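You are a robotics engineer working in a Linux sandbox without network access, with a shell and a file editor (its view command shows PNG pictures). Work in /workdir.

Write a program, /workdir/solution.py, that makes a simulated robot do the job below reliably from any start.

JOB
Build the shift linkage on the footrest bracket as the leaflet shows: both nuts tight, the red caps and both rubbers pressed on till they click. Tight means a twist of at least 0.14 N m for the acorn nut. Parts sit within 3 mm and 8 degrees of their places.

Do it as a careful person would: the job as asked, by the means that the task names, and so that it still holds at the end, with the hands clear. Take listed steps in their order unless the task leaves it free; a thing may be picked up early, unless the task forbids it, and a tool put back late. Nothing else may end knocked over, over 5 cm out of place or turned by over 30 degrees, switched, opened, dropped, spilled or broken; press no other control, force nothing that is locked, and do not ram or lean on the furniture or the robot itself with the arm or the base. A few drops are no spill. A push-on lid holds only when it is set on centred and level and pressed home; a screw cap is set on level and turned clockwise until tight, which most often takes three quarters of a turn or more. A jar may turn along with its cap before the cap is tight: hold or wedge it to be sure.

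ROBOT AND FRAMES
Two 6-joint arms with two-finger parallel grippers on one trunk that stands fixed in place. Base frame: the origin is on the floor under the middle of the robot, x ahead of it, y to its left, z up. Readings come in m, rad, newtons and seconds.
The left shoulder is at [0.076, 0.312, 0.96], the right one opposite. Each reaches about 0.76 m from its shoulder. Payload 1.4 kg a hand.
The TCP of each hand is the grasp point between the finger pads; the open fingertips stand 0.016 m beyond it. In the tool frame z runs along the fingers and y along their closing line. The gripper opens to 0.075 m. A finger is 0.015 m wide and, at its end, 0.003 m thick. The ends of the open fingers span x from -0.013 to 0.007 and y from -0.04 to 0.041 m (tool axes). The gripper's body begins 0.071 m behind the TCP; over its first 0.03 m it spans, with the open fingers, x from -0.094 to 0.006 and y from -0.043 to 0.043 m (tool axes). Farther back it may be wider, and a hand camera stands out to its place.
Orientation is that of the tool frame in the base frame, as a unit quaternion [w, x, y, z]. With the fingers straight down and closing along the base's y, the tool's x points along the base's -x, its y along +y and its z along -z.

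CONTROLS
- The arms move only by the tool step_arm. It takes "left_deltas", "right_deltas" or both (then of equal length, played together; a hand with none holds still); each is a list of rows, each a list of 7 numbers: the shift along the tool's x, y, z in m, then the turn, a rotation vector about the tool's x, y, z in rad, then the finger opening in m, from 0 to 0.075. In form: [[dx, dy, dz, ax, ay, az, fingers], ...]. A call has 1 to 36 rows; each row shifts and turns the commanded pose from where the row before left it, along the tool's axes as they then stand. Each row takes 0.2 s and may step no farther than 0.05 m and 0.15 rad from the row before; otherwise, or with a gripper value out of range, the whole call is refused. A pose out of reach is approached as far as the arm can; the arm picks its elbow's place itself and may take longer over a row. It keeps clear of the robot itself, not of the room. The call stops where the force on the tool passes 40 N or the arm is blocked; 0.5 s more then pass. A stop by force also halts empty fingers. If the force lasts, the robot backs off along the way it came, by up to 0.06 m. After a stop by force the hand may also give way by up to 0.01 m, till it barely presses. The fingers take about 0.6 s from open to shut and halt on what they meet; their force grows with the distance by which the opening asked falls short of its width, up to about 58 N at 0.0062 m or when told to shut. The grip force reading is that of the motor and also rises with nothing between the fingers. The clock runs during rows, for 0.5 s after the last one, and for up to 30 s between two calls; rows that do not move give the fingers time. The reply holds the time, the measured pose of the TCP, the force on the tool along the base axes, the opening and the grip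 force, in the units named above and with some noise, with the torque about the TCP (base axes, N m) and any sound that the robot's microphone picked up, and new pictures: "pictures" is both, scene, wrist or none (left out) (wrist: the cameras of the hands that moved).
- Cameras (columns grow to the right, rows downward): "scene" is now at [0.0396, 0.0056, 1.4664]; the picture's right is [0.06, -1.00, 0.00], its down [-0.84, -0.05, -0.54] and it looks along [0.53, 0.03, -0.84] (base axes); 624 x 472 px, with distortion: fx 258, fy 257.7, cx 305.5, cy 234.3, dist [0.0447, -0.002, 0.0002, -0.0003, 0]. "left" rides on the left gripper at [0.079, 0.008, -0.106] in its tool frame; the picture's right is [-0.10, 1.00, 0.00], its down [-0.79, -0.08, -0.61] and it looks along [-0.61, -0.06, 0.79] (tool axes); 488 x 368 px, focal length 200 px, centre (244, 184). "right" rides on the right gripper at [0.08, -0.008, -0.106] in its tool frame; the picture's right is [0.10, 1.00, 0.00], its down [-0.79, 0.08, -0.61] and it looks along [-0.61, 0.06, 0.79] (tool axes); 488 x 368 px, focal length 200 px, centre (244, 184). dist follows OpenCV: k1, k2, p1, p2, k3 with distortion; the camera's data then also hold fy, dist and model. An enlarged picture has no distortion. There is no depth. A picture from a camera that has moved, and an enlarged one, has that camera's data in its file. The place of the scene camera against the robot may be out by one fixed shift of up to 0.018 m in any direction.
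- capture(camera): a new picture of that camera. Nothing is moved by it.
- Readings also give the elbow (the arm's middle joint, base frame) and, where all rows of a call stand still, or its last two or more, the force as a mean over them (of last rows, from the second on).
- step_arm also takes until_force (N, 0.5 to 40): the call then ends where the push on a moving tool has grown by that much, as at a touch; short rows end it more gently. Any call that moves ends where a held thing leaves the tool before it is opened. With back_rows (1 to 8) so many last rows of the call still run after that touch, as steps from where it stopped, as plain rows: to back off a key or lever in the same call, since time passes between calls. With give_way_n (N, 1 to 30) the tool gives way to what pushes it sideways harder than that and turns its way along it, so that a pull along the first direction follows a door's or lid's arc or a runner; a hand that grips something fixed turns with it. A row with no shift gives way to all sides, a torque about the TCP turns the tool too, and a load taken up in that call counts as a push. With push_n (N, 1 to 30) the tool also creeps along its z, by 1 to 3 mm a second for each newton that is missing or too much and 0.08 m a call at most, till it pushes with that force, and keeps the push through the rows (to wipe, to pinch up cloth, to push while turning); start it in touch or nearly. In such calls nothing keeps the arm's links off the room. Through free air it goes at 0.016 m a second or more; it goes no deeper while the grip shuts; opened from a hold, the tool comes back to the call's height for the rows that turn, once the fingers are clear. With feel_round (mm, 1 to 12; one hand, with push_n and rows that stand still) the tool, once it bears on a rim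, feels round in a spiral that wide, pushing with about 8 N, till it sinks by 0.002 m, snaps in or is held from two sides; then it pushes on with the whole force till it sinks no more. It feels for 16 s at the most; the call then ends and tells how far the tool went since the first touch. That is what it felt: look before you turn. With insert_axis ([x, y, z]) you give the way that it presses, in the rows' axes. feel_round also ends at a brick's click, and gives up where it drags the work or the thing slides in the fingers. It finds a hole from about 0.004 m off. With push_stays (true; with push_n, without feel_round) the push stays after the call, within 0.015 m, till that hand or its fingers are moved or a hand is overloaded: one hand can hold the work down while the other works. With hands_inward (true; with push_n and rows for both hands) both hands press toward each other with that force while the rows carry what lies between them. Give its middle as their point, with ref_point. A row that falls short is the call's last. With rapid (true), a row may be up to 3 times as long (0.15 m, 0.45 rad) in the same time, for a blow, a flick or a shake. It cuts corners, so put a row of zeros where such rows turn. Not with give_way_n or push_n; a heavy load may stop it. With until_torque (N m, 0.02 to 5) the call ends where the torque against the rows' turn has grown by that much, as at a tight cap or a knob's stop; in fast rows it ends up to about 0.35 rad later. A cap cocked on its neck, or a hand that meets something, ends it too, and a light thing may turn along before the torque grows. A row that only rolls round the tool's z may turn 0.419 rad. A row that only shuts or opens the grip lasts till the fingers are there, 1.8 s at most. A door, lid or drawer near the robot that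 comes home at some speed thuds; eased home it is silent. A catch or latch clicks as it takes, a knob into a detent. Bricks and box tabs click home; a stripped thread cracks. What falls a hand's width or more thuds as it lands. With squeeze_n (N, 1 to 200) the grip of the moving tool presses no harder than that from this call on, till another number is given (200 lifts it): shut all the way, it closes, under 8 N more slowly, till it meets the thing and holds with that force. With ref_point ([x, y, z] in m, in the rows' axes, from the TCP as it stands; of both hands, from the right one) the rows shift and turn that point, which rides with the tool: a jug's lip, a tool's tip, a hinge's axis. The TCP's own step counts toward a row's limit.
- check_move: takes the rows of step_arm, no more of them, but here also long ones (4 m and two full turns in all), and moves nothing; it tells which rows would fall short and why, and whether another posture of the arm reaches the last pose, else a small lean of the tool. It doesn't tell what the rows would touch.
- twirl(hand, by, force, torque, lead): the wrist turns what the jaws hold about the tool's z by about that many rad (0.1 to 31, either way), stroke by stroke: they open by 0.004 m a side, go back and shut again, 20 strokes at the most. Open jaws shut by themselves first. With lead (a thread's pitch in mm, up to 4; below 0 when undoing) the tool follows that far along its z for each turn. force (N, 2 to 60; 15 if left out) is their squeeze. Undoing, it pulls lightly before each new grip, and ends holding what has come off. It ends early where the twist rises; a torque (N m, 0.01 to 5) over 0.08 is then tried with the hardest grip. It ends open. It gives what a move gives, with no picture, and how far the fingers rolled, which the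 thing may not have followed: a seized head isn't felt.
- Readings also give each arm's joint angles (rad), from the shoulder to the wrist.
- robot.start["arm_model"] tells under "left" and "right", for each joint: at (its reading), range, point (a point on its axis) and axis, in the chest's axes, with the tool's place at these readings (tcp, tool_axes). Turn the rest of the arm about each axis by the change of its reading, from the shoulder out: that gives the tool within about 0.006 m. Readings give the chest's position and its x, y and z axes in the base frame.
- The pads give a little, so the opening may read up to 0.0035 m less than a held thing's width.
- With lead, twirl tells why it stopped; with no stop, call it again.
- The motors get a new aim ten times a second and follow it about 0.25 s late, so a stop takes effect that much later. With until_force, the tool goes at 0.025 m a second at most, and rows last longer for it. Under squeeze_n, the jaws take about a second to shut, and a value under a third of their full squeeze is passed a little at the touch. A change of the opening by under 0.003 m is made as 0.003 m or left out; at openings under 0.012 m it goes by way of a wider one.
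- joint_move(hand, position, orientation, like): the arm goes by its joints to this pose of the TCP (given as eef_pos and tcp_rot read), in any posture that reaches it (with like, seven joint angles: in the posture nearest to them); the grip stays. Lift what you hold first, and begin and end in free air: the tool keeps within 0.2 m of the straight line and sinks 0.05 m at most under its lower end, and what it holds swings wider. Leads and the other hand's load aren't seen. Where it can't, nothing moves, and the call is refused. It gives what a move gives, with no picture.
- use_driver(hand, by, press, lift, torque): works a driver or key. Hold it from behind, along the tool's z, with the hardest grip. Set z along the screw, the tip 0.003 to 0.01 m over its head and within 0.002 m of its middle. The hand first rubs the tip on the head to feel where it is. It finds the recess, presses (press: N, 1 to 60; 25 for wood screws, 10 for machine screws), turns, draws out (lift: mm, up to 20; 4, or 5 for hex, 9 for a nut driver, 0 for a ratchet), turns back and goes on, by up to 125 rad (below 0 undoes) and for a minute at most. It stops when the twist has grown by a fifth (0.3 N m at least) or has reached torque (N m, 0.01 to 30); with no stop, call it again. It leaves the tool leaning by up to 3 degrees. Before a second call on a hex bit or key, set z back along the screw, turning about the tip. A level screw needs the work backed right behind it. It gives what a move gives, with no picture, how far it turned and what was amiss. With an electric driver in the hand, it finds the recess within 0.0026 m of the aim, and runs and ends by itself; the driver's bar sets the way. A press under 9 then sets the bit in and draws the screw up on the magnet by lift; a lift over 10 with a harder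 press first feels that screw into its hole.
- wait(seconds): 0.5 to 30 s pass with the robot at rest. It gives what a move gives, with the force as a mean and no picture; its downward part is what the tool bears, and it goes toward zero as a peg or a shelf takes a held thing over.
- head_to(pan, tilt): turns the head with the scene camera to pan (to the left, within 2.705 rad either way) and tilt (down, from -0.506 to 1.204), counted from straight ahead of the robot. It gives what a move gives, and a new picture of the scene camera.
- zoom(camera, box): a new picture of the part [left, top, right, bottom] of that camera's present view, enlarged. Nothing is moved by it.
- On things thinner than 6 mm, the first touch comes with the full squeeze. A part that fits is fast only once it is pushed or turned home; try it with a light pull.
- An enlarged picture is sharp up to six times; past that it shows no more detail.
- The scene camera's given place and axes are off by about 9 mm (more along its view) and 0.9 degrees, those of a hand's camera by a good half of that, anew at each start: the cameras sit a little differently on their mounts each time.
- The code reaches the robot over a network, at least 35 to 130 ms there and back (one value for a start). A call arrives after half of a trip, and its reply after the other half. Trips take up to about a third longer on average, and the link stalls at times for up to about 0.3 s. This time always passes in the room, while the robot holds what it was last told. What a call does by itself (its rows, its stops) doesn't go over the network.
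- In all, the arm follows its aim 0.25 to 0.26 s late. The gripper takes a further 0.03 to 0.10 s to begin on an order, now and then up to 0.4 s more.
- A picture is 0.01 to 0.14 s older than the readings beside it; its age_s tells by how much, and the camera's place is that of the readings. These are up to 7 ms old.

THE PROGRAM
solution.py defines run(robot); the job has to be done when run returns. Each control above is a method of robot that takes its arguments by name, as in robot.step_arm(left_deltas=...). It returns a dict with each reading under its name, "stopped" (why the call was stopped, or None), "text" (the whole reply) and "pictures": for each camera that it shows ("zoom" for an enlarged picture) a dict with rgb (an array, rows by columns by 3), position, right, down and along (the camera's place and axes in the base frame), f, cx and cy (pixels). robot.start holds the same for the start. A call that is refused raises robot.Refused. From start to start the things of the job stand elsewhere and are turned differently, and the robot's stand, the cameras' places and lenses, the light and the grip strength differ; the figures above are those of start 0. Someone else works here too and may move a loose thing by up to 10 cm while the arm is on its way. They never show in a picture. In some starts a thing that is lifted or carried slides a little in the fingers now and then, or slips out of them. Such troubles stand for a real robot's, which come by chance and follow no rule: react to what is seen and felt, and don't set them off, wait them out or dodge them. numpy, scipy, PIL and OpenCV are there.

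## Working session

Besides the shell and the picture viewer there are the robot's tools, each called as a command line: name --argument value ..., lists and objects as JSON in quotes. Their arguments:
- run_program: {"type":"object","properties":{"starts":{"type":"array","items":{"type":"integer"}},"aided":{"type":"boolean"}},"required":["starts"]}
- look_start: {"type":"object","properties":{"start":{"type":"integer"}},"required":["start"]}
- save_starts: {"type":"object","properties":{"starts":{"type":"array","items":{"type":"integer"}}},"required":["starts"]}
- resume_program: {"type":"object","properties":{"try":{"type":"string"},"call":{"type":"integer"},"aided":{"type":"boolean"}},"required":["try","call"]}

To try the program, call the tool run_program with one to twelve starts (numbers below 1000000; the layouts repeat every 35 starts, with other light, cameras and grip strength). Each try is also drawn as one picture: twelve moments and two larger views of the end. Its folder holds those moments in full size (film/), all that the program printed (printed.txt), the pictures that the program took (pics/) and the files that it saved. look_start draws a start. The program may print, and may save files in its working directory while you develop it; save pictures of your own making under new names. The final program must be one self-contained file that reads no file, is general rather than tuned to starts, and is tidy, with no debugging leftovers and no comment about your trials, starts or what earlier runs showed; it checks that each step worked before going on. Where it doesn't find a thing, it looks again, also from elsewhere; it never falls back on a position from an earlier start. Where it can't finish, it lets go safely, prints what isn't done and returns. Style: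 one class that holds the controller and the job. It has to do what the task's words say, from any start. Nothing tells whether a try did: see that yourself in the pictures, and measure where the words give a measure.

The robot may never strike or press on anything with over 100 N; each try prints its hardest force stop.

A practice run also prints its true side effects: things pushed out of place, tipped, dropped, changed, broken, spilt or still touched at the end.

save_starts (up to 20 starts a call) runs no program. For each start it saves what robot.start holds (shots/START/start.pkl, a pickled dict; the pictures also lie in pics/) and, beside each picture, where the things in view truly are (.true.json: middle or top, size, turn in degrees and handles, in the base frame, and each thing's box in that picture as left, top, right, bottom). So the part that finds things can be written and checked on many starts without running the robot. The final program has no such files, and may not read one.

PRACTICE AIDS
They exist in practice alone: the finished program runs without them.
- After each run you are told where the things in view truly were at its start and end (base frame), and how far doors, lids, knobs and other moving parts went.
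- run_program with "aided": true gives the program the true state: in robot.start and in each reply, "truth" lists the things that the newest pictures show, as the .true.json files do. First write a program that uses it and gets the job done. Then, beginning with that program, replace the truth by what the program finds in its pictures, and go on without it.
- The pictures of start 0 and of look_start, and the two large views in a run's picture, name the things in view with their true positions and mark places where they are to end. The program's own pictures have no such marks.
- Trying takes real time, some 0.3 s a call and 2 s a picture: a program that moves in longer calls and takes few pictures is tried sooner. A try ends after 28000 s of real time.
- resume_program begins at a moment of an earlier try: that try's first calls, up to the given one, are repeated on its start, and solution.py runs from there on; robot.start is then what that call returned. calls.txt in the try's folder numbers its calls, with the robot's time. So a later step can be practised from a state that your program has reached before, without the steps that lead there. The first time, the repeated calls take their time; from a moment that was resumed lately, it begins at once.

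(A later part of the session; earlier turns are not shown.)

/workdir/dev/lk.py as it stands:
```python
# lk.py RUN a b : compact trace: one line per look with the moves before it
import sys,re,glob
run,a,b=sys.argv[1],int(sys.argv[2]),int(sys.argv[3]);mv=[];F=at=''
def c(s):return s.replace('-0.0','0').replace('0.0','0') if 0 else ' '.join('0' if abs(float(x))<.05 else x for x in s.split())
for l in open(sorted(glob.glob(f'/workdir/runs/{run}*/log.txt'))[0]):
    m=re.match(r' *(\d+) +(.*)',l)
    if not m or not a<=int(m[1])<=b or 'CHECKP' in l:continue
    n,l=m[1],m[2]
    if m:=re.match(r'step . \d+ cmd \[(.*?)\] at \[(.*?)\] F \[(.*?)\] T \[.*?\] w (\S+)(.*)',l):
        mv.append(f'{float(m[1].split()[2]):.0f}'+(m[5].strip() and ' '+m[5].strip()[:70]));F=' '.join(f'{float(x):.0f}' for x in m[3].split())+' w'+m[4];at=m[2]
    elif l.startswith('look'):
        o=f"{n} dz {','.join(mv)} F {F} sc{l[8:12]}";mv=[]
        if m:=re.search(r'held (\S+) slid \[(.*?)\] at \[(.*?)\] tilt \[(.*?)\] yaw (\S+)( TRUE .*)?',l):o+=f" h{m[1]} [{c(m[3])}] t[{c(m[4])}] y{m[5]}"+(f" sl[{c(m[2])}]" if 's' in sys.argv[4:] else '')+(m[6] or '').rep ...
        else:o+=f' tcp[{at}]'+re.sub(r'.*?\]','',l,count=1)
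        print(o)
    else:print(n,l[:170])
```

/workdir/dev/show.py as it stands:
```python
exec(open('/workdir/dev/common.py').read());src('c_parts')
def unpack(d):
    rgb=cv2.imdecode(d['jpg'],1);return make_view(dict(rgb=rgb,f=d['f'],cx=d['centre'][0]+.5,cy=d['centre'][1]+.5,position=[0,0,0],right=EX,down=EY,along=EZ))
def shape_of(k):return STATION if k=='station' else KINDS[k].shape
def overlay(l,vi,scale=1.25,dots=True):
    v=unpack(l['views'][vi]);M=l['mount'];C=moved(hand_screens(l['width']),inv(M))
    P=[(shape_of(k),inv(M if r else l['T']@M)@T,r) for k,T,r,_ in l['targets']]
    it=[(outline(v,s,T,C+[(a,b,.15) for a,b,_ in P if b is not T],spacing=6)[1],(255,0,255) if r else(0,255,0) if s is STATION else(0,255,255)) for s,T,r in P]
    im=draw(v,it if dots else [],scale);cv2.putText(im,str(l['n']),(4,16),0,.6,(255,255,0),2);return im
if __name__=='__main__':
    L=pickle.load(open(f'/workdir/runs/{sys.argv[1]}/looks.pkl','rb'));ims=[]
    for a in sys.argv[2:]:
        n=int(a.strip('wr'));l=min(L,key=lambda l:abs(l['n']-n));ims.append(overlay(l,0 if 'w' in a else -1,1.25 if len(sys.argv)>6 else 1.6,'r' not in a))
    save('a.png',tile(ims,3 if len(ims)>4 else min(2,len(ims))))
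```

```bash
cd /workdir; python3 dev/lk.py 047_start16 185 236 s | cut -c1-170;  python3 dev/lk.py 047_start12 225 270 s | cut -c1-170
```

```text
187 dz 0 {'squeeze_n': 45} F 0 -1 0 w34.2/41 sc0.72 tcp[31.2 193.9 19.3] aim -2.4 built 0.00 lever 0.58 at [36.8 194.8 0.5] -9.9
190 dz 25 F 2 -1 -1 w34.2/40 sc0.69 h0.35 [28.8 195.2 16.3] t[1.6 0.6] y-15.3 sl[0 -0.1 0.1 0.2 0.1 -0.5] T [42 182 40] t2 y-10
190 PLACE lever
193 dz 55 F 1 0 0 w34.2/41 sc0.77 h0.38 [-3.7 44.8 80.7] t[-0.8 -0.6] y-0.7 sl[-0.4 0 0.6 0.6 0.1 0.5] T [10 35 105] t1 y6
199 dz -22,1,2,1 F -2 1 -0 w34.2/41 sc0.70 h0.40 [-6.2 40.1 58.5] t[0.1 -0.3] y-0.2 sl[-0.4 0 0.6 0.6 0.1 0.5] T [9 31 83] t1 y7
202 dz 1 F -0 1 -1 w34.2/41 sc0.79 h0.40 [-5.8 40.1 58.9] t[0.1 -0.3] y-0.2 sl[-0.4 0 0.6 0.6 0.1 0.5] T [9 31 83] t1 y7
205 dz -2 F -1 0 0 w34.2/41 sc0.80 h0.40 [-5.4 39.9 58.5] t[0.1 -0.2] y-0.1 sl[-0.4 0 0.6 0.6 0.1 0.5] T [9 31 83] t1 y7
208 dz -2 F 1 0 -2 w34.2/40 sc0.70 h0.38 [-5.0 39.0 55.4] t[0.3 -0.1] y0.1 sl[-0.4 0 0.6 0.6 0.1 0.5] T [10 30 80] t1 y7
211 dz -3 F -1 0 -2 w34.2/41 sc0.77 h0.40 [-3.5 38.3 54.1] t[0 0.2] y0.1 sl[-0.4 0 0.6 0.6 0.1 0.5] T [11 29 78] t0 y7
214 dz -2 F -0 -1 -1 w34.2/41 sc0.73 h0.38 [-3.8 38.4 52.5] t[-0.1 0.2] y0.1 sl[-0.4 0 0.6 0.6 0.1 0.5] T [11 29 77] t0 y7
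214 TAP 4 True
218 dz -7,-0 F 0 -1 -1 w34.2/41 sc0.71 h0.37 [-5.5 40.7 44.2] t[-0.2 0] y-0.5 sl[-0.4 0 0.6 0.6 0.1 0.5] T [9 31 69] t0 y6
221 dz -2 F -1 -0 -1 w34.2/40 sc0.74 h0.37 [-6.7 40.6 41.6] t[0.1 0] y-0.3 sl[-0.4 0 0.6 0.6 0.1 0.5] T [8 31 66] t1 y6
224 dz -2 F -1 0 -0 w34.2/41 sc0.72 h0.35 [-4.2 40.7 40.1] t[-0.3 0.1] y-0.2 sl[-0.4 0 0.6 0.6 0.1 0.5] T [10 31 65] t0 y7
227 dz -2 F -2 1 0 w34.2/40 sc0.76 h0.35 [-4.1 40.6 38.6] t[-0.2 0.1] y-0.1 sl[-0.4 0 0.6 0.6 0.1 0.5] T [10 31 63] t0 y7
227 TAP 4 True
230 dz -7 F -0 0 4 w34.2/41 sc0.76 h0.35 [-3.4 40.5 38.6] t[-0.4 0.1] y-0.0 sl[-0.4 0 0.6 0.6 0.1 0.5] T [11 31 63] t0 y7
233 dz -10 F -1 -0 6 w34.2/41 sc0.75 h0.34 [-3.4 40.5 37.3] t[-0.4 0.1] y0.2 sl[-0.4 0 0.6 0.6 0.1 0.5] T [11 31 62] t0 y7
236 dz -10 F -1 -0 8 w34.2/41 sc0.76 h0.36 [-3.4 40.5 37.3] t[-0.4 0] y0.3 sl[-0.4 0 0.6 0.6 0.1 0.5] T [11 31 62] t0 y7
225 dz  F  sc0.73 h0.46 [-5.4 40.3 42.7] t[-0.1 0.1] y-0.0 sl[3.4 0.4 -3.3 -0.7 10.0 0.1] T [12 32 65] t3 y5
228 dz -2 F -3 0 -1 w34.5/34 sc0.71 h0.45 [-5.2 40.4 40.3] t[0 0.1] y-0.1 sl[3.4 0.4 -3.3 -0.7 10.0 0.1] T [12 32 62] t3 y5
231 dz -2 F -0 1 0 w34.5/34 sc0.70 h0.44 [-5.2 40.4 40.3] t[0 0.1] y-0.0 sl[3.4 0.4 -3.3 -0.7 10.0 0.1] T [12 32 62] t3 y5
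234 dz -2 F 0 -1 2 w34.5/35 sc0.70 h0.44 [-5.1 40.4 40.3] t[0 0.1] y-0.1 sl[3.4 0.4 -3.3 -0.7 10.0 0.1] T [12 32 62] t3 y5
237 dz -8 F -1 0 5 w34.5/34 sc0.70 h0.44 [-5.1 40.5 40.2] t[0.1 0] y-0.0 sl[3.4 0.4 -3.3 -0.7 10.0 0.1] T [12 32 62] t3 y5
240 dz -8 F -1 2 6 w34.5/34 sc0.69 h0.44 [-5.1 40.4 39.1] t[0.3 0] y-0.0 sl[3.4 0.4 -3.3 -0.7 10.0 0.1] T [12 32 61] t3 y5
243 dz -8 F 2 -1 11 w34.5/34 sc0.70 h0.45 [-5.0 40.4 38.4] t[0.2 0] y-0.0 sl[3.4 0.4 -3.3 -0.7 10.0 0.1] T [12 32 60] t3 y5
243 TAP 4 True
246 dz -7 F 0 -0 12 w34.5/34 sc0.69 h0.45 [-5.0 40.4 37.8] t[0.1 0] y-0.0 sl[3.4 0.4 -3.3 -0.7 10.0 0.1] T [12 32 60] t3 y5
249 dz -8 F 0 -0 14 w34.5/34 sc0.69 h0.44 [-4.9 40.4 36.4] t[0 0] y-0.0 sl[3.4 0.4 -3.3 -0.7 10.0 0.1] T [12 32 59] t3 y5
252 dz -8 F 0 0 17 w34.5/35 sc0.69 h0.44 [-4.9 40.4 36.4] t[0 0] y-0.0 sl[3.4 0.4 -3.3 -0.7 10.0 0.1] T [12 32 59] t3 y5
255 dz -7 F -3 0 18 w34.5/34 sc0.70 h0.43 [-4.8 40.4 34.3] t[-0.2 0] y-0.0 sl[3.4 0.4 -3.3 -0.7 10.0 0.1] T [12 32 57] t3 y5
258 dz -7 F -1 2 20 w34.5/35 sc0.71 h0.42 [-4.8 40.3 31.4] t[-0.1 0] y-0.0 sl[3.4 0.4 -3.3 -0.7 10.0 0.1] T [12 32 54] t3 y5
261 dz -7 F -3 -0 22 w34.5/35 sc0.71 h0.43 [-4.7 40.3 31.1] t[-0.1 0] y-0.0 sl[3.4 0.4 -3.3 -0.7 10.0 0.1] T [12 32 54] t2 y5
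264 dz -7 F -1 0 26 w34.5/35 sc0.70 h0.44 [-4.7 40.3 30.6] t[-0.1 -0.1] y0.1 sl[3.4 0.4 -3.3 -0.7 10.0 0.1] T [12 32 54] t2 y5
269 dz 65,0,40 F -1 0 -1 w44.5/0 sc0.75 tcp[-8.1 42.7 80.0] aim -3.8 built 0.00 0.76 lv 5.6
269 BUILT lever 0.76 [-0.5 0.1 1.8 0.4 2.3 5.6] True
269 STEP washer cpu 71 sim 273
```

```bash
cd /workdir; python3 dev/lk.py 047_start4 1028 1068 | cut -c1-190; echo; python3 dev/lk.py 047_start16 1826 1925 s | cut -c1-170
```

```text
1030 SURVEY rod 1.07 cap 1.85 cap 1.37 peg 1.53 t0.32 toe 1.68 t0.29
1030 TRUTH bus[-5.0 40.0 34.0]t0 lev[9.0 30.0 54.0]t0 was[-5.0 40.0 43.0]t0 arm[-23.0 -101.0 42.0]t0 nut[-5.0 40.0 54.0]t0 nut[-5.0 -100.0 54.0]t0
1030 PICK rod left cost 1.59 direct from [119.6 -10.2 16.6] z [4.9 -1.7 -8.5] x [0.9 9.8 -1.5] place z [4.9 -1.8 -8.5] x [0.9 9.8 -1.5] open 21.2
1034 dz -168,-50 F -0 -0 1 w21.3/0 sc0.83 tcp[92.8 -26.8 75.5] aim 0.0 built 0.00 0.50 0.14 0.00 0.00 0.00 lv 0.2 rod 0.45 at [119.0 -9.4 16.6] 0.2
1037 dz -21 F -4 3 1 w21.3/0 sc0.83 tcp[97.4 -27.5 51.6] aim -4.3 built 0.00 0.68 0.00 0.00 0.00 0.00 lv -0.1 rod 0.43 at [119.1 -9.3 16.5] 0.2
1040 dz -13 F -2 1 0 w21.3/0 sc0.72 tcp[108.8 -26.8 39.4] aim -3.4 built 0.00 0.49 0.00 0.00 0.00 0.00 lv -0.7 rod 0.27 at [119.1 -9.3 16.5] 0.2
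1041 SAID rod: the rod is not where it was seen
1051 SURVEY cap 1.85 cap 1.39 peg 1.53 t0.32 toe 1.68 t0.29 rod 0.80(175mm)
1051 TRUTH lev[9.0 30.0 54.0]t0 was[-5.0 40.0 43.0]t0 arm[-23.0 -101.0 42.0]t0 nut[-5.0 40.0 54.0]t0 nut[-5.0 -100.0 54.0]t0
1051 PICK rod left cost 0.37 direct from [167.2 158.7 7.9] z [4.9 -1.7 -8.5] x [0.8 9.9 -1.5] place z [4.9 -1.8 -8.5] x [0.9 9.8 -1.5] open 21.2
1054 dz 31,224,6,-183 F -2 0 -0 w21.3/0 sc0.78 tcp[138.9 161.1 64.7] aim 0.0 built 0.00 0.00 0.00 0.00 0.00 0.00 lv 0.1 rod 0.24 at [167.2 158.7 7.9] 0.2
1057 dz -19 F -4 1 -0 w21.3/0 sc0.56 tcp[146.1 159.7 46.1] aim -0.9 built 0.00 0.00 0.00 0.00 0.00 0.00 lv 0.1 rod 0.21 at [167.2 158.7 7.9] 0.2
1058 SAID rod: the rod is not where it was seen
1067 SURVEY cap 1.85 cap 1.38 peg 1.53 t0.32 toe 1.69 t0.27 rod 1.09
1067 TRUTH lev[9.0 30.0 54.0]t0 was[-5.0 40.0 43.0]t0 arm[-23.0 -101.0 42.0]t0 nut[-5.0 40.0 54.0]t0 nut[-5.0 -100.0 54.0]t0
1067 PICK rod left cost 1.65 direct from [120.1 -10.2 16.0] z [4.9 -1.7 -8.5] x [0.9 9.8 -1.5] place z [4.9 -1.8 -8.5] x [0.9 9.8 -1.5] open 21.2

1826 dz  F  sc0.68 h0.27 [196.6 209.5 14.3] t[0.5 0.2] y-0.4 sl[0 0 0 0 0 0] T [188 209 20] t1 y-58
1826 PLACE lever's cap
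1829 dz 44 F 1 -0 1 w14.1/13 sc0.69 h0.31 [-38.7 42.5 85.8] t[-0.4 0] y0.5 sl[-0.5 0 -0.7 0 0.3 0] T [-48 42 89] t1 y-55
1837 dz -26,-1,-1,-1,-1,-1 F -1 1 3 w14.1/12 sc0.70 h0.25 [-48.0 39.5 62.0] t[-0.6 -0.1] y0.5 sl[-0.5 0 -0.7 0 0.3 0] T [-58 39 65] t2 y-55
1845 dz -0,-0,-0,-0,-0,-0 F -0 0 1 w14.1/13 sc0.70 h0.29 [-48.2 39.4 62.0] t[-0.3 0] y0.7 sl[-0.5 0 -0.7 0 0.3 0] T [-58 38 65] t1 y-55
1852 dz -0,-0,-0,-0,-0 F 0 0 2 w14.1/13 sc0.71 h0.32 [-48.9 39.2 62.0] t[-0.4 0] y0.7 sl[-0.5 0 -0.7 0 0.3 0] T [-58 38 65] t2 y-55
1855 dz -2 F -1 1 2 w14.1/13 sc0.71 h0.27 [-49.5 38.9 61.7] t[-0.3 -0.1] y0.8 sl[-0.5 0 -0.7 0 0.3 0] T [-59 38 65] t4 y-55
1858 dz -2 F -2 0 6 w14.1/13 sc0.69 h0.31 [-49.8 38.8 61.6] t[-0.3 -0.1] y0.7 sl[-0.5 0 -0.7 0 0.3 0] T [-59 38 65] t5 y-55
1861 dz -4 F -1 -1 1 w14.3/14 sc0.37 h0.31 [-53.8 38.9 53.5] t[1.3 -0.1] y0.4 sl[-0.5 0 -0.7 0 0.3 0] T [-70 39 54] t35 y-48
1861 TAP 4 True
1864 dz -4 F -0 0 -0 w14.1/13 sc0.60 h0.56 [-69.0 41.2 39.2] t[-1.8 -1.2] y0.1 sl[-2.0 -0.1 -1.3 -0.4 -6.4 0.6] T [-78 40 43] t33 y-49
1869 dz -2,0,42 F 1 -0 -1 w24.1/0 sc0.62 tcp[-85.4 41.5 92.9] aim -5.5 built 0.00 0.60 0.37 0.38 0.41 0.47 0.50 0.37 lv 1.9
1869 BUILT lever's cap 0.37 [-0.0 1.0 0.0 0.0 0.0 -1.7] False
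1870 PRESS lever's cap
1873 dz 155,-156 F 2 -1 -0 w0.0/8 sc0.75 tcp[-50.1 36.3 103.6] aim 0.0 built 0.00 0.42 0.58 0.00 0.43 0.00 0.29 0.31 lv 0.5
1879 dz -20,-1,1,1 F -1 0 0 w0.0/9 sc0.75 tcp[-49.7 38.2 85.4] aim -0.7 built 0.00 0.45 0.52 0.00 0.44 0.00 0.21 0.24 lv 0.5
1883 dz -0,-0 F 1 -1 -0 w0.0/9 sc0.74 tcp[-50.1 39.6 84.3] aim -1.0 built 0.00 0.45 0.46 0.00 0.45 0.00 0.23 0.24 lv 0.3
1887 dz 0,0 F 2 -1 -0 w0.0/9 sc0.75 tcp[-50.6 39.1 84.0] aim -2.0 built 0.00 0.47 0.50 0.00 0.43 0.00 0.24 0.28 lv 0.5
1890 dz -5 F 0 1 0 w0.0/9 sc0.74 tcp[-49.0 38.5 82.8] aim 1.7 built 0.00 0.47 0.54 0.00 0.47 0.00 0.26 0.25 lv 0.6
1893 dz -5 F -1 0 0 w0.0/9 sc0.75 tcp[-49.1 39.1 78.2] aim 2.0 built 0.00 0.43 0.46 0.00 0.42 0.00 0.22 0.35 lv 0.6
1896 dz -9 F -1 0 5 w0.0/9 sc0.77 tcp[-49.8 38.9 76.7] aim 9.3 built 0.00 0.41 0.51 0.00 0.41 0.00 0.25 0.28 lv -0.0
1899 dz -9 F -1 0 8 w0.0/9 sc0.75 tcp[-49.8 39.1 76.5] aim 17.6 built 0.00 0.41 0.45 0.00 0.44 0.00 0.26 0.27 lv -0.2
1902 dz -9 F 2 0 12 w0.0/9 sc0.75 tcp[-50.0 38.7 76.5] aim 25.8 built 0.00 0.41 0.50 0.00 0.46 0.00 0.26 0.25 lv -0.2
1905 dz -9 F -1 -1 16 w0.0/9 sc0.74 tcp[-49.8 40.0 76.5] aim 34.0 built 0.00 0.42 0.51 0.00 0.43 0.00 0.26 0.23 lv -0.3
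1908 dz -9 F 0 -0 20 w0.0/9 sc0.76 tcp[-49.7 39.2 76.5] aim 42.0 built 0.00 0.40 0.46 0.00 0.41 0.00 0.28 0.23 lv -0.3
1911 dz -9 F 0 -1 24 w0.0/9 sc0.75 tcp[-50.6 39.8 75.7] aim 49.3 built 0.00 0.40 0.51 0.00 0.45 0.00 0.30 0.25 lv -0.2
1914 dz -9 F -1 0 28 w0.0/9 sc0.75 tcp[-51.1 38.3 75.4] aim 56.2 built 0.00 0.41 0.48 0.00 0.45 0.00 0.28 0.24 lv -0.3
1917 dz -9 F -0 0 29 w0.0/9 sc0.53 tcp[-51.6 40.2 73.2] aim 60.8 built 0.00 0.45 0.34 0.00 0.42 0.00 0.29 0.19 lv 1.0
1920 dz -9 F -1 0 33 w0.0/9 sc0.51 tcp[-49.7 40.0 73.5] aim 67.9 built 0.00 0.65 0.61 0.00 0.69 0.00 0.30 0.17 lv 1.0
1922 SAID lever's cap: it has not clicked
```

```bash
cd /workdir; OMP_NUM_THREADS=1 python3 dev/show.py 047_start4 1033w 1033 1039w 1039
```

```text
(no output)
```

View /workdir/tmp/a.png

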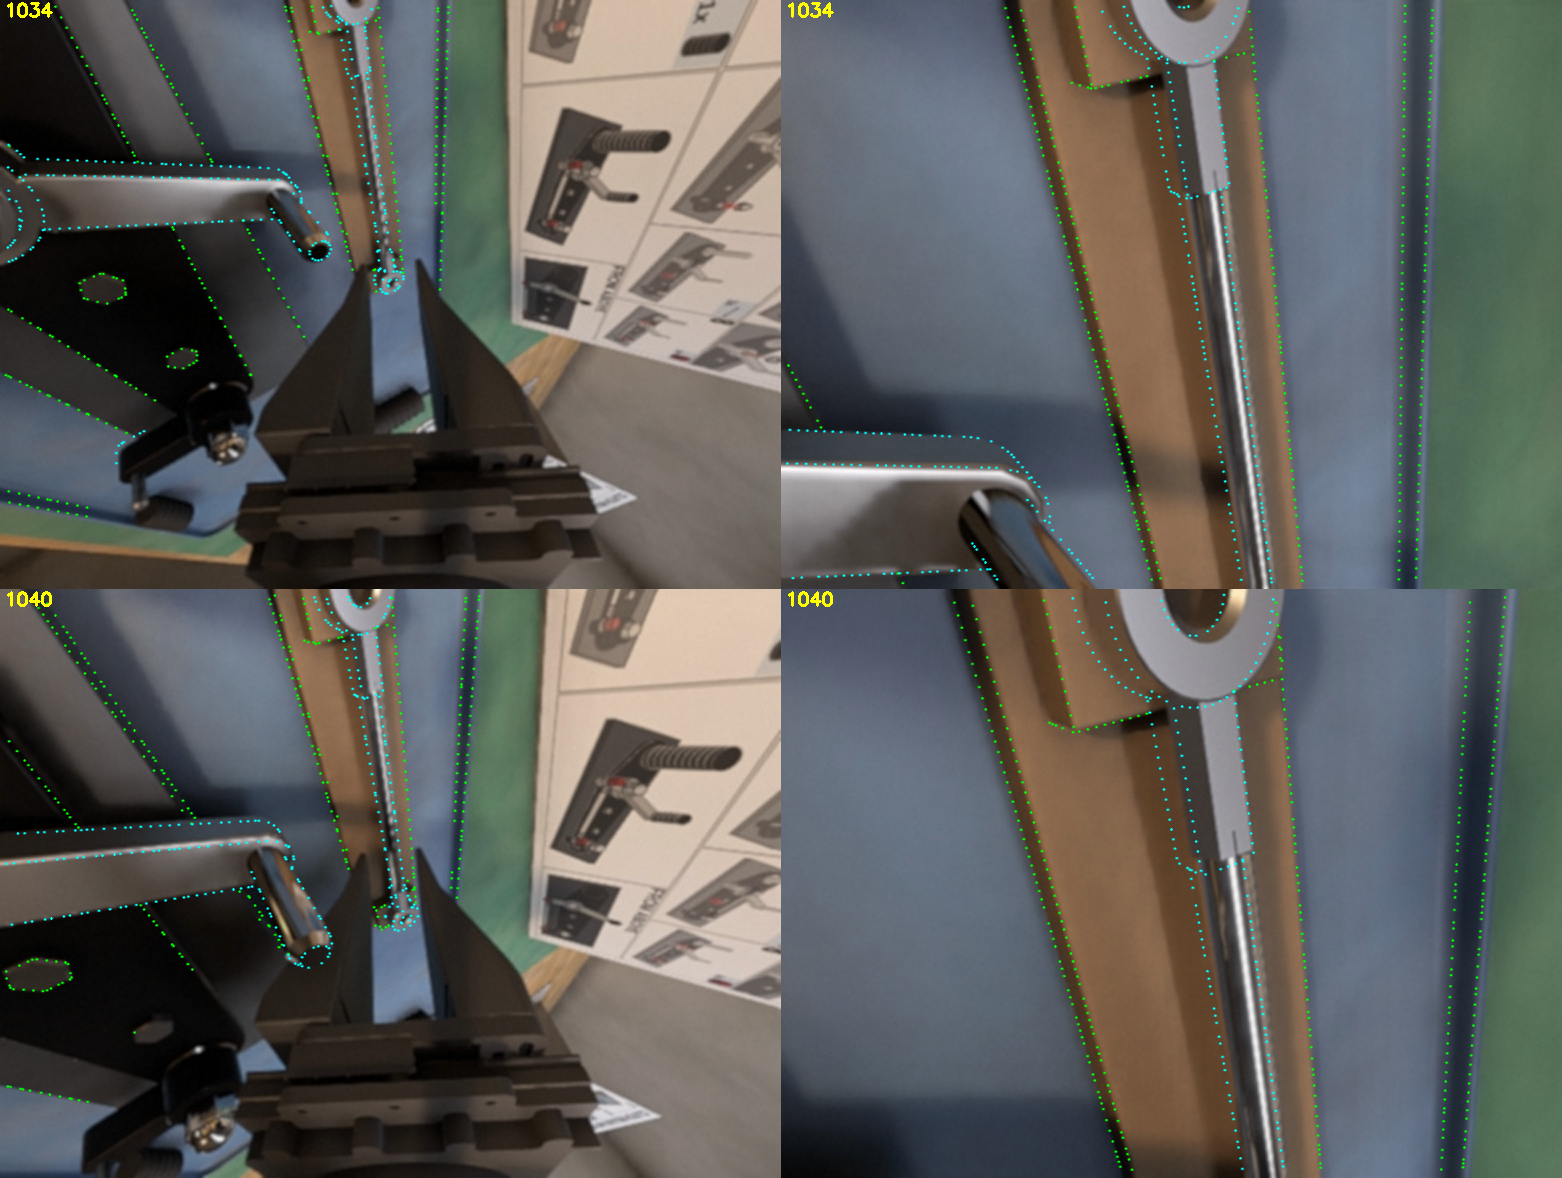

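```bash
cd /workdir; python3 dev/lk.py 047_start16 1799 1829 s | cut -c1-200; OMP_NUM_THREADS=1 python3 dev/show.py 047_start16 1804 1812 1820 1823 1826 1829
```

```text
1800 SURVEY cap 1.70 cap 1.32 peg 1.35 t0.58 toe 1.56 t0.37
1800 TRUTH bus[-4.0 40.0 34.0]t0 lev[11.0 30.0 54.0]t0 was[-5.0 40.0 43.0]t0 arm[-23.0 -101.0 42.0]t0 rod[-50.0 -31.0 46.0]t0 nut[-5.0 40.0 54.0]t0 nut[-5.0 -100.0 54.0]t0
1800 PICK cap left cost 0.56 direct from [191.4 213.1 -4.4] z [6.2 0.0 -7.9] x [-7.9 0.0 -6.2] place z [6.2 0.1 -7.9] x [-7.9 -0.1 -6.2] open 29.9
1803 dz -41 F -1 -1 0 w29.8/0 sc0.76 tcp[179.6 213.9 65.0] aim 0.0 built 0.00 0.00 0.00 0.00 0.00 0.00 0.00 lv 0.8 cap 0.86 at [191.4 211.2 -4.3] 0.0
1806 dz -19 F -0 0 1 w29.8/0 sc0.74 tcp[186.8 211.4 46.1] aim 0.1 built 0.00 0.00 0.00 0.00 0.00 0.00 0.00 lv 0.8 cap 0.70 at [191.5 211.9 -4.3] 0.0
1812 dz -21,-2,5,5 F 3 0 -0 w29.8/0 sc0.67 tcp[186.5 211.1 27.4] aim -5.9 built 0.00 0.00 0.00 0.00 0.00 0.00 0.00 lv 0.8 cap 0.67 at [190.5 212.1 -3.6] 0.0
1820 dz -10,-9,1,1,1,1 F -1 -1 0 w29.8/0 sc0.70 tcp[185.5 211.9 17.0] aim 0.3 built 0.00 0.00 0.00 0.00 0.00 0.00 0.00 lv 0.8 cap 0.69 at [189.1 212.7 -3.1] 0.0
1823 dz 0 {'squeeze_n': 12} F 0 1 -0 w14.1/13 sc0.70 tcp[183.9 211.2 16.9] aim -0.0 built 0.00 0.00 0.00 0.00 0.00 0.00 0.00 lv 0.8 cap 0.46 at [197.8 208.4 -2.2] 0.0
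1826 dz 25 F -3 -1 -0 w14.1/13 sc0.68 h0.27 [196.6 209.5 14.3] t[0.5 0.2] y-0.4 sl[0 0 0 0 0 0] T [188 209 20] t1 y-58
1826 PLACE lever's cap
1829 dz 44 F 1 -0 1 w14.1/13 sc0.69 h0.31 [-38.7 42.5 85.8] t[-0.4 0] y0.5 sl[-0.5 0 -0.7 0 0.3 0] T [-48 42 89] t1 y-55
```

View /workdir/tmp/a.png

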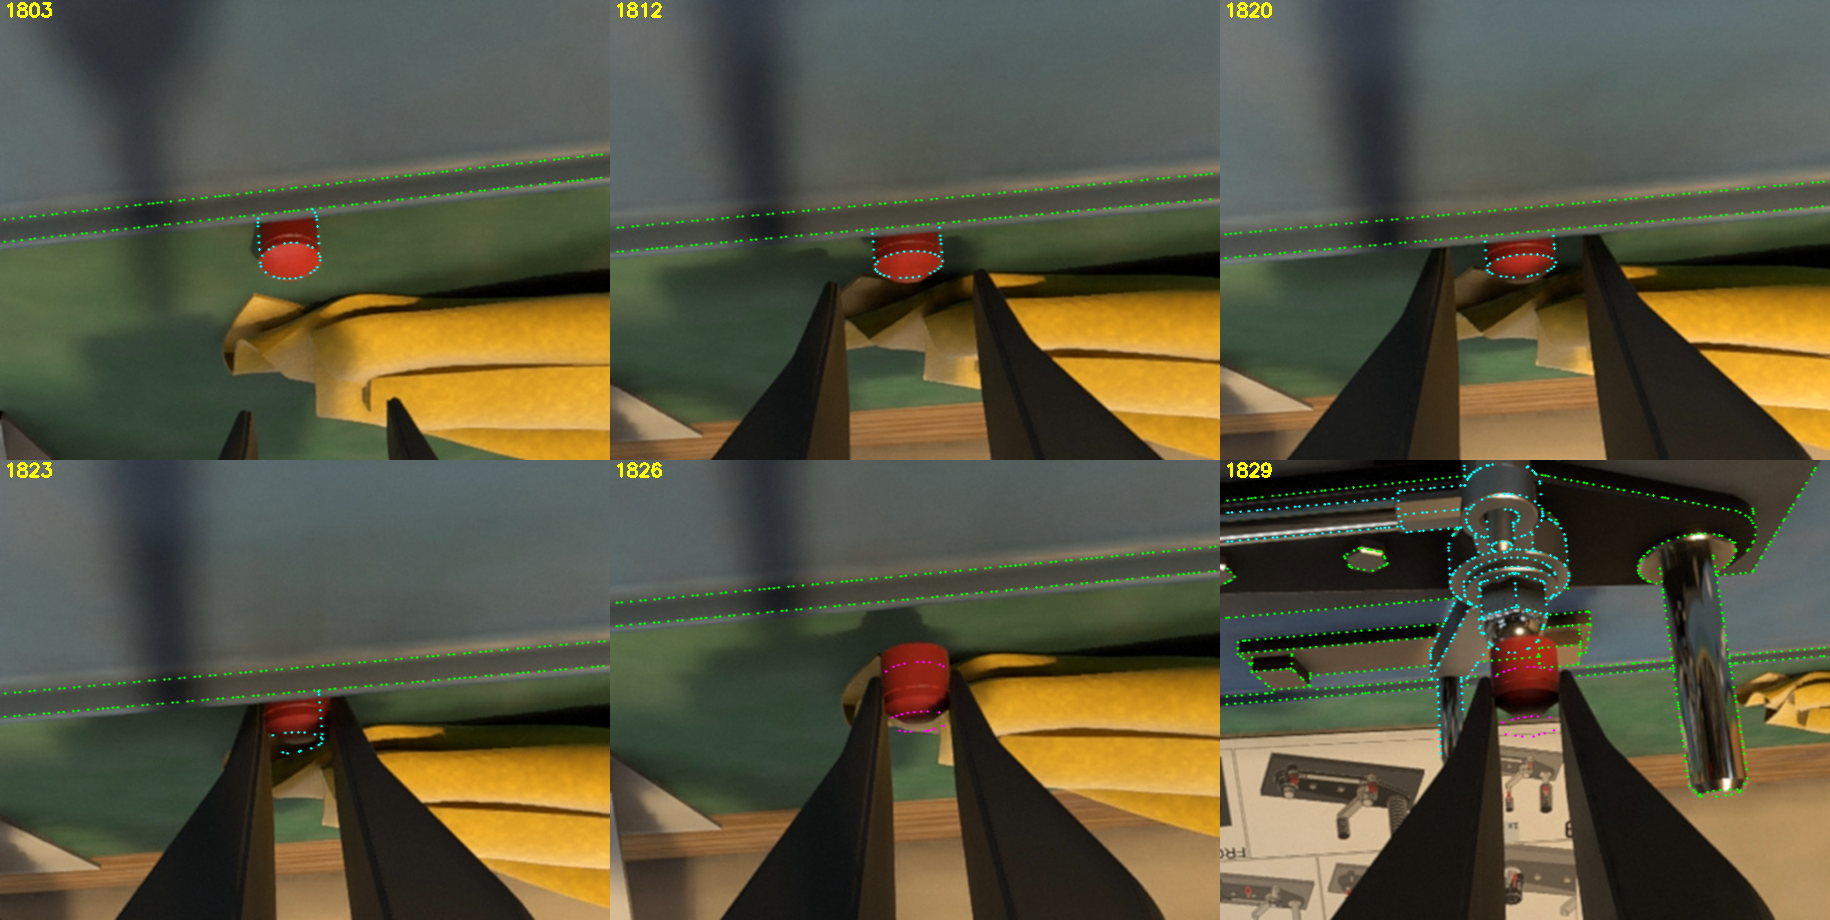

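```bash
cd /workdir; python3 dev/lk.py 047_start15 1470 1640 | cut -c1-150 | grep -vE "dz -?[0-3] F" | head -50; awk '$1>=1500 && $1<=1765' runs/047_start15/log.txt | grep TAP | tr '\n' ' '
```

```text
1470 SURVEY cap 1.81 peg 1.65 t0.12 toe 1.46 t0.43
1470 TRUTH lev[9.0 30.0 54.0]t1 was[-5.0 40.0 43.0]t0 arm[-24.0 -100.0 42.0]t0 rod[-50.0 -30.0 45.0]t1 nut[-5.0 40.0 54.0]t0 nut[-5.0 -100.0 54.0]t0 c
1470 PICK cap right cost 0.5 direct from [126.1 -349.5 -4.4] z [2.5 -4.3 -8.7] x [-4.3 7.5 -5.0] place z [5.0 0.0 -8.7] x [-8.7 -0.1 -5.0] open 29.9
1473 dz -82 F -0 -0 -0 w28.3/0 sc0.61 tcp[124.8 -344.2 66.5] aim 0.0 built 0.00 0.00 0.00 0.00 0.00 0.00 0.00 0.00 lv -0.2 cap 1.00 at [125.4 -349.7 -
1476 dz -20 F 2 -1 -0 w28.3/0 sc0.57 tcp[126.0 -345.5 48.3] aim 2.0 built 0.00 0.00 0.00 0.00 0.00 0.00 0.00 0.00 lv -0.2 cap 0.99 at [125.6 -349.7 -4
1481 dz -1,6,4 F -2 -0 0 w28.3/0 sc0.60 tcp[125.3 -346.7 49.3] aim -5.7 built 0.00 0.00 0.00 0.00 0.00 0.00 0.00 0.00 lv -0.2 cap 0.98 at [125.5 -349.
1485 dz -23,-6 F -0 0 1 w28.3/0 sc0.36 tcp[123.9 -346.0 26.5] aim 0.3 built 0.00 0.00 0.00 0.00 0.00 0.00 0.00 0.00 lv -0.2 cap 0.57 at [125.8 -349.8 
1488 dz -11 F -2 1 2 w28.2/0 sc0.48 tcp[121.9 -345.8 15.8] aim 0.0 built 0.00 0.00 0.00 0.00 0.00 0.00 0.00 0.00 lv -0.2 cap 0.80 at [126.0 -350.0 -4.
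1492 dz 1,1 F -2 -0 0 w28.3/0 sc0.48 tcp[123.6 -346.1 15.6] aim -1.0 built 0.00 0.00 0.00 0.00 0.00 0.00 0.00 0.00 lv -0.2 cap 0.79 at [125.7 -350.1 -
1498 dz 0 {'squeeze_n': 12} F -0 -0 1 w14.0/15 sc0.51 tcp[126.7 -346.6 15.4] aim -1.4 built 0.00 0.00 0.00 0.00 0.00 0.00 0.00 0.00 lv -0.2 cap 0.64 a
1501 dz 25 F -1 -0 -0 w14.0/15 sc0.48 h0.75 [119.2 -349.7 11.2] t[0.5 0.6] y0.2 T [123 -346 20] t1 y-79
1501 PLACE shift arm's cap
1504 dz 54 F -2 -1 0 w14.0/15 sc0.67 h0.87 [-46.1 -101.4 89.2] t[-1.3 -0.4] y59.9 T [-48 -101 96] t1 y-19
1510 dz -28,1,1,1 F -1 -1 -1 w14.0/16 sc0.67 h0.74 [-53.6 -99.6 62.6] t[1.8 -0.1] y59.8 T [-52 -100 68] t1 y-18
1514 dz -0,0 F 1 0 -0 w14.0/15 sc0.71 h0.80 [-50.5 -98.7 61.1] t[0.2 -0.3] y59.9 T [-49 -99 67] t1 y-18
1526 TAP 4 False
1530 dz 5,4 F -1 0 1 w14.0/16 sc0.70 h0.85 [-47.3 -99.2 58.5] t[0.2 0] y60.2 T [-50 -100 66] t1 y-18
1536 dz 3,3,-1,-1 F 0 1 -0 w14.0/16 sc0.71 h0.83 [-54.6 -101.1 63.9] t[0.4 0.1] y60.4 T [-53 -101 69] t1 y-18
1540 dz -1,-1 F 1 -0 1 w14.0/15 sc0.70 h0.78 [-49.6 -98.6 61.9] t[-0.1 -0.1] y60.2 T [-48 -99 68] t1 y-18
1552 dz -4 F -1 0 3 w14.0/16 sc0.72 h0.79 [-47.0 -97.3 60.2] t[-0.7 -0.6] y60.3 T [-46 -97 66] t1 y-18
1555 dz -4 F -1 0 3 w14.0/15 sc0.72 h0.77 [-47.1 -97.5 60.1] t[-0.8 -0.7] y60.3 T [-46 -98 66] t1 y-18
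1558 dz -4 F 1 1 3 w14.0/15 sc0.73 h0.79 [-47.3 -97.6 60.3] t[-0.8 -0.6] y60.4 T [-46 -98 66] t1 y-18
1561 dz -4 F 0 0 5 w14.0/15 sc0.73 h0.77 [-47.8 -97.9 60.3] t[-0.7 -0.6] y60.4 T [-46 -98 66] t1 y-18
1564 dz -4 F 1 1 6 w14.0/15 sc0.73 h0.79 [-48.1 -98.1 60.3] t[-0.7 -0.5] y60.5 T [-47 -98 66] t1 y-18
1564 TAP 7 False
1568 dz 20,4 F 0 0 0 w14.0/15 sc0.72 h0.84 [-47.3 -100.4 58.3] t[0.6 0] y60.7 T [-49 -101 66] t1 y-17
1574 dz 3,1,1,1 F 1 -0 -1 w14.0/15 sc0.68 h0.77 [-54.1 -100.9 63.8] t[0.5 0.1] y60.5 T [-53 -101 70] t1 y-18
1578 dz -1,-1 F -1 0 0 w14.0/15 sc0.71 h0.81 [-51.2 -99.2 62.6] t[0.2 -0.1] y60.5 T [-50 -100 69] t1 y-18
1596 dz -4 F -1 -1 3 w14.0/15 sc0.72 h0.75 [-46.8 -98.4 59.8] t[-0.8 -0.3] y60.5 T [-46 -99 66] t2 y-18
1599 dz -4 F -1 0 4 w14.0/16 sc0.72 h0.76 [-47.0 -98.6 59.9] t[-1.1 -0.5] y60.6 T [-46 -99 66] t2 y-18
1602 dz -4 F -0 0 3 w14.0/15 sc0.72 h0.76 [-47.0 -98.7 59.8] t[-1.0 -0.5] y60.6 T [-46 -99 66] t2 y-18
1602 TAP 5 False
1606 dz 12,4 F 1 1 -1 w14.0/15 sc0.71 h0.79 [-48.2 -101.1 58.4] t[0.4 0.1] y61.2 T [-50 -102 66] t1 y-17
1610 dz 4,2 F 1 -0 1 w14.0/15 sc0.72 h0.85 [-52.9 -101.6 65.0] t[-0.1 0] y61.2 T [-51 -102 70] t1 y-17
1616 dz -3,-2,-1,-0 F -2 -1 -0 w14.0/15 sc0.71 h0.78 [-49.3 -100.5 61.5] t[-0.3 0] y61.1 T [-47 -101 67] t1 y-17
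1631 dz -4 F 1 1 5 w14.0/15 sc0.71 h0.81 [-48.4 -99.8 60.5] t[-0.5 -0.2] y61.4 T [-47 -100 66] t1 y-17
1631 TAP 5 False
1635 dz 12,4 F -0 -0 -1 w14.0/16 sc0.70 h0.86 [-46.5 -100.6 58.1] t[0.4 0.3] y61.6 T [-49 -101 66] t1 y-16
1526 TAP 4 False 1564 TAP 7 False 1602 TAP 5 False 1631 TAP 5 False 1690 TAP 12 False 1727 TAP 6 False 1761 TAP 6 False 
```

```bash
cd /workdir; OMP_NUM_THREADS=1 python3 dev/show.py 047_start15 1504 1520 1530 1575 1620 1700
```

```text
(no output)
```

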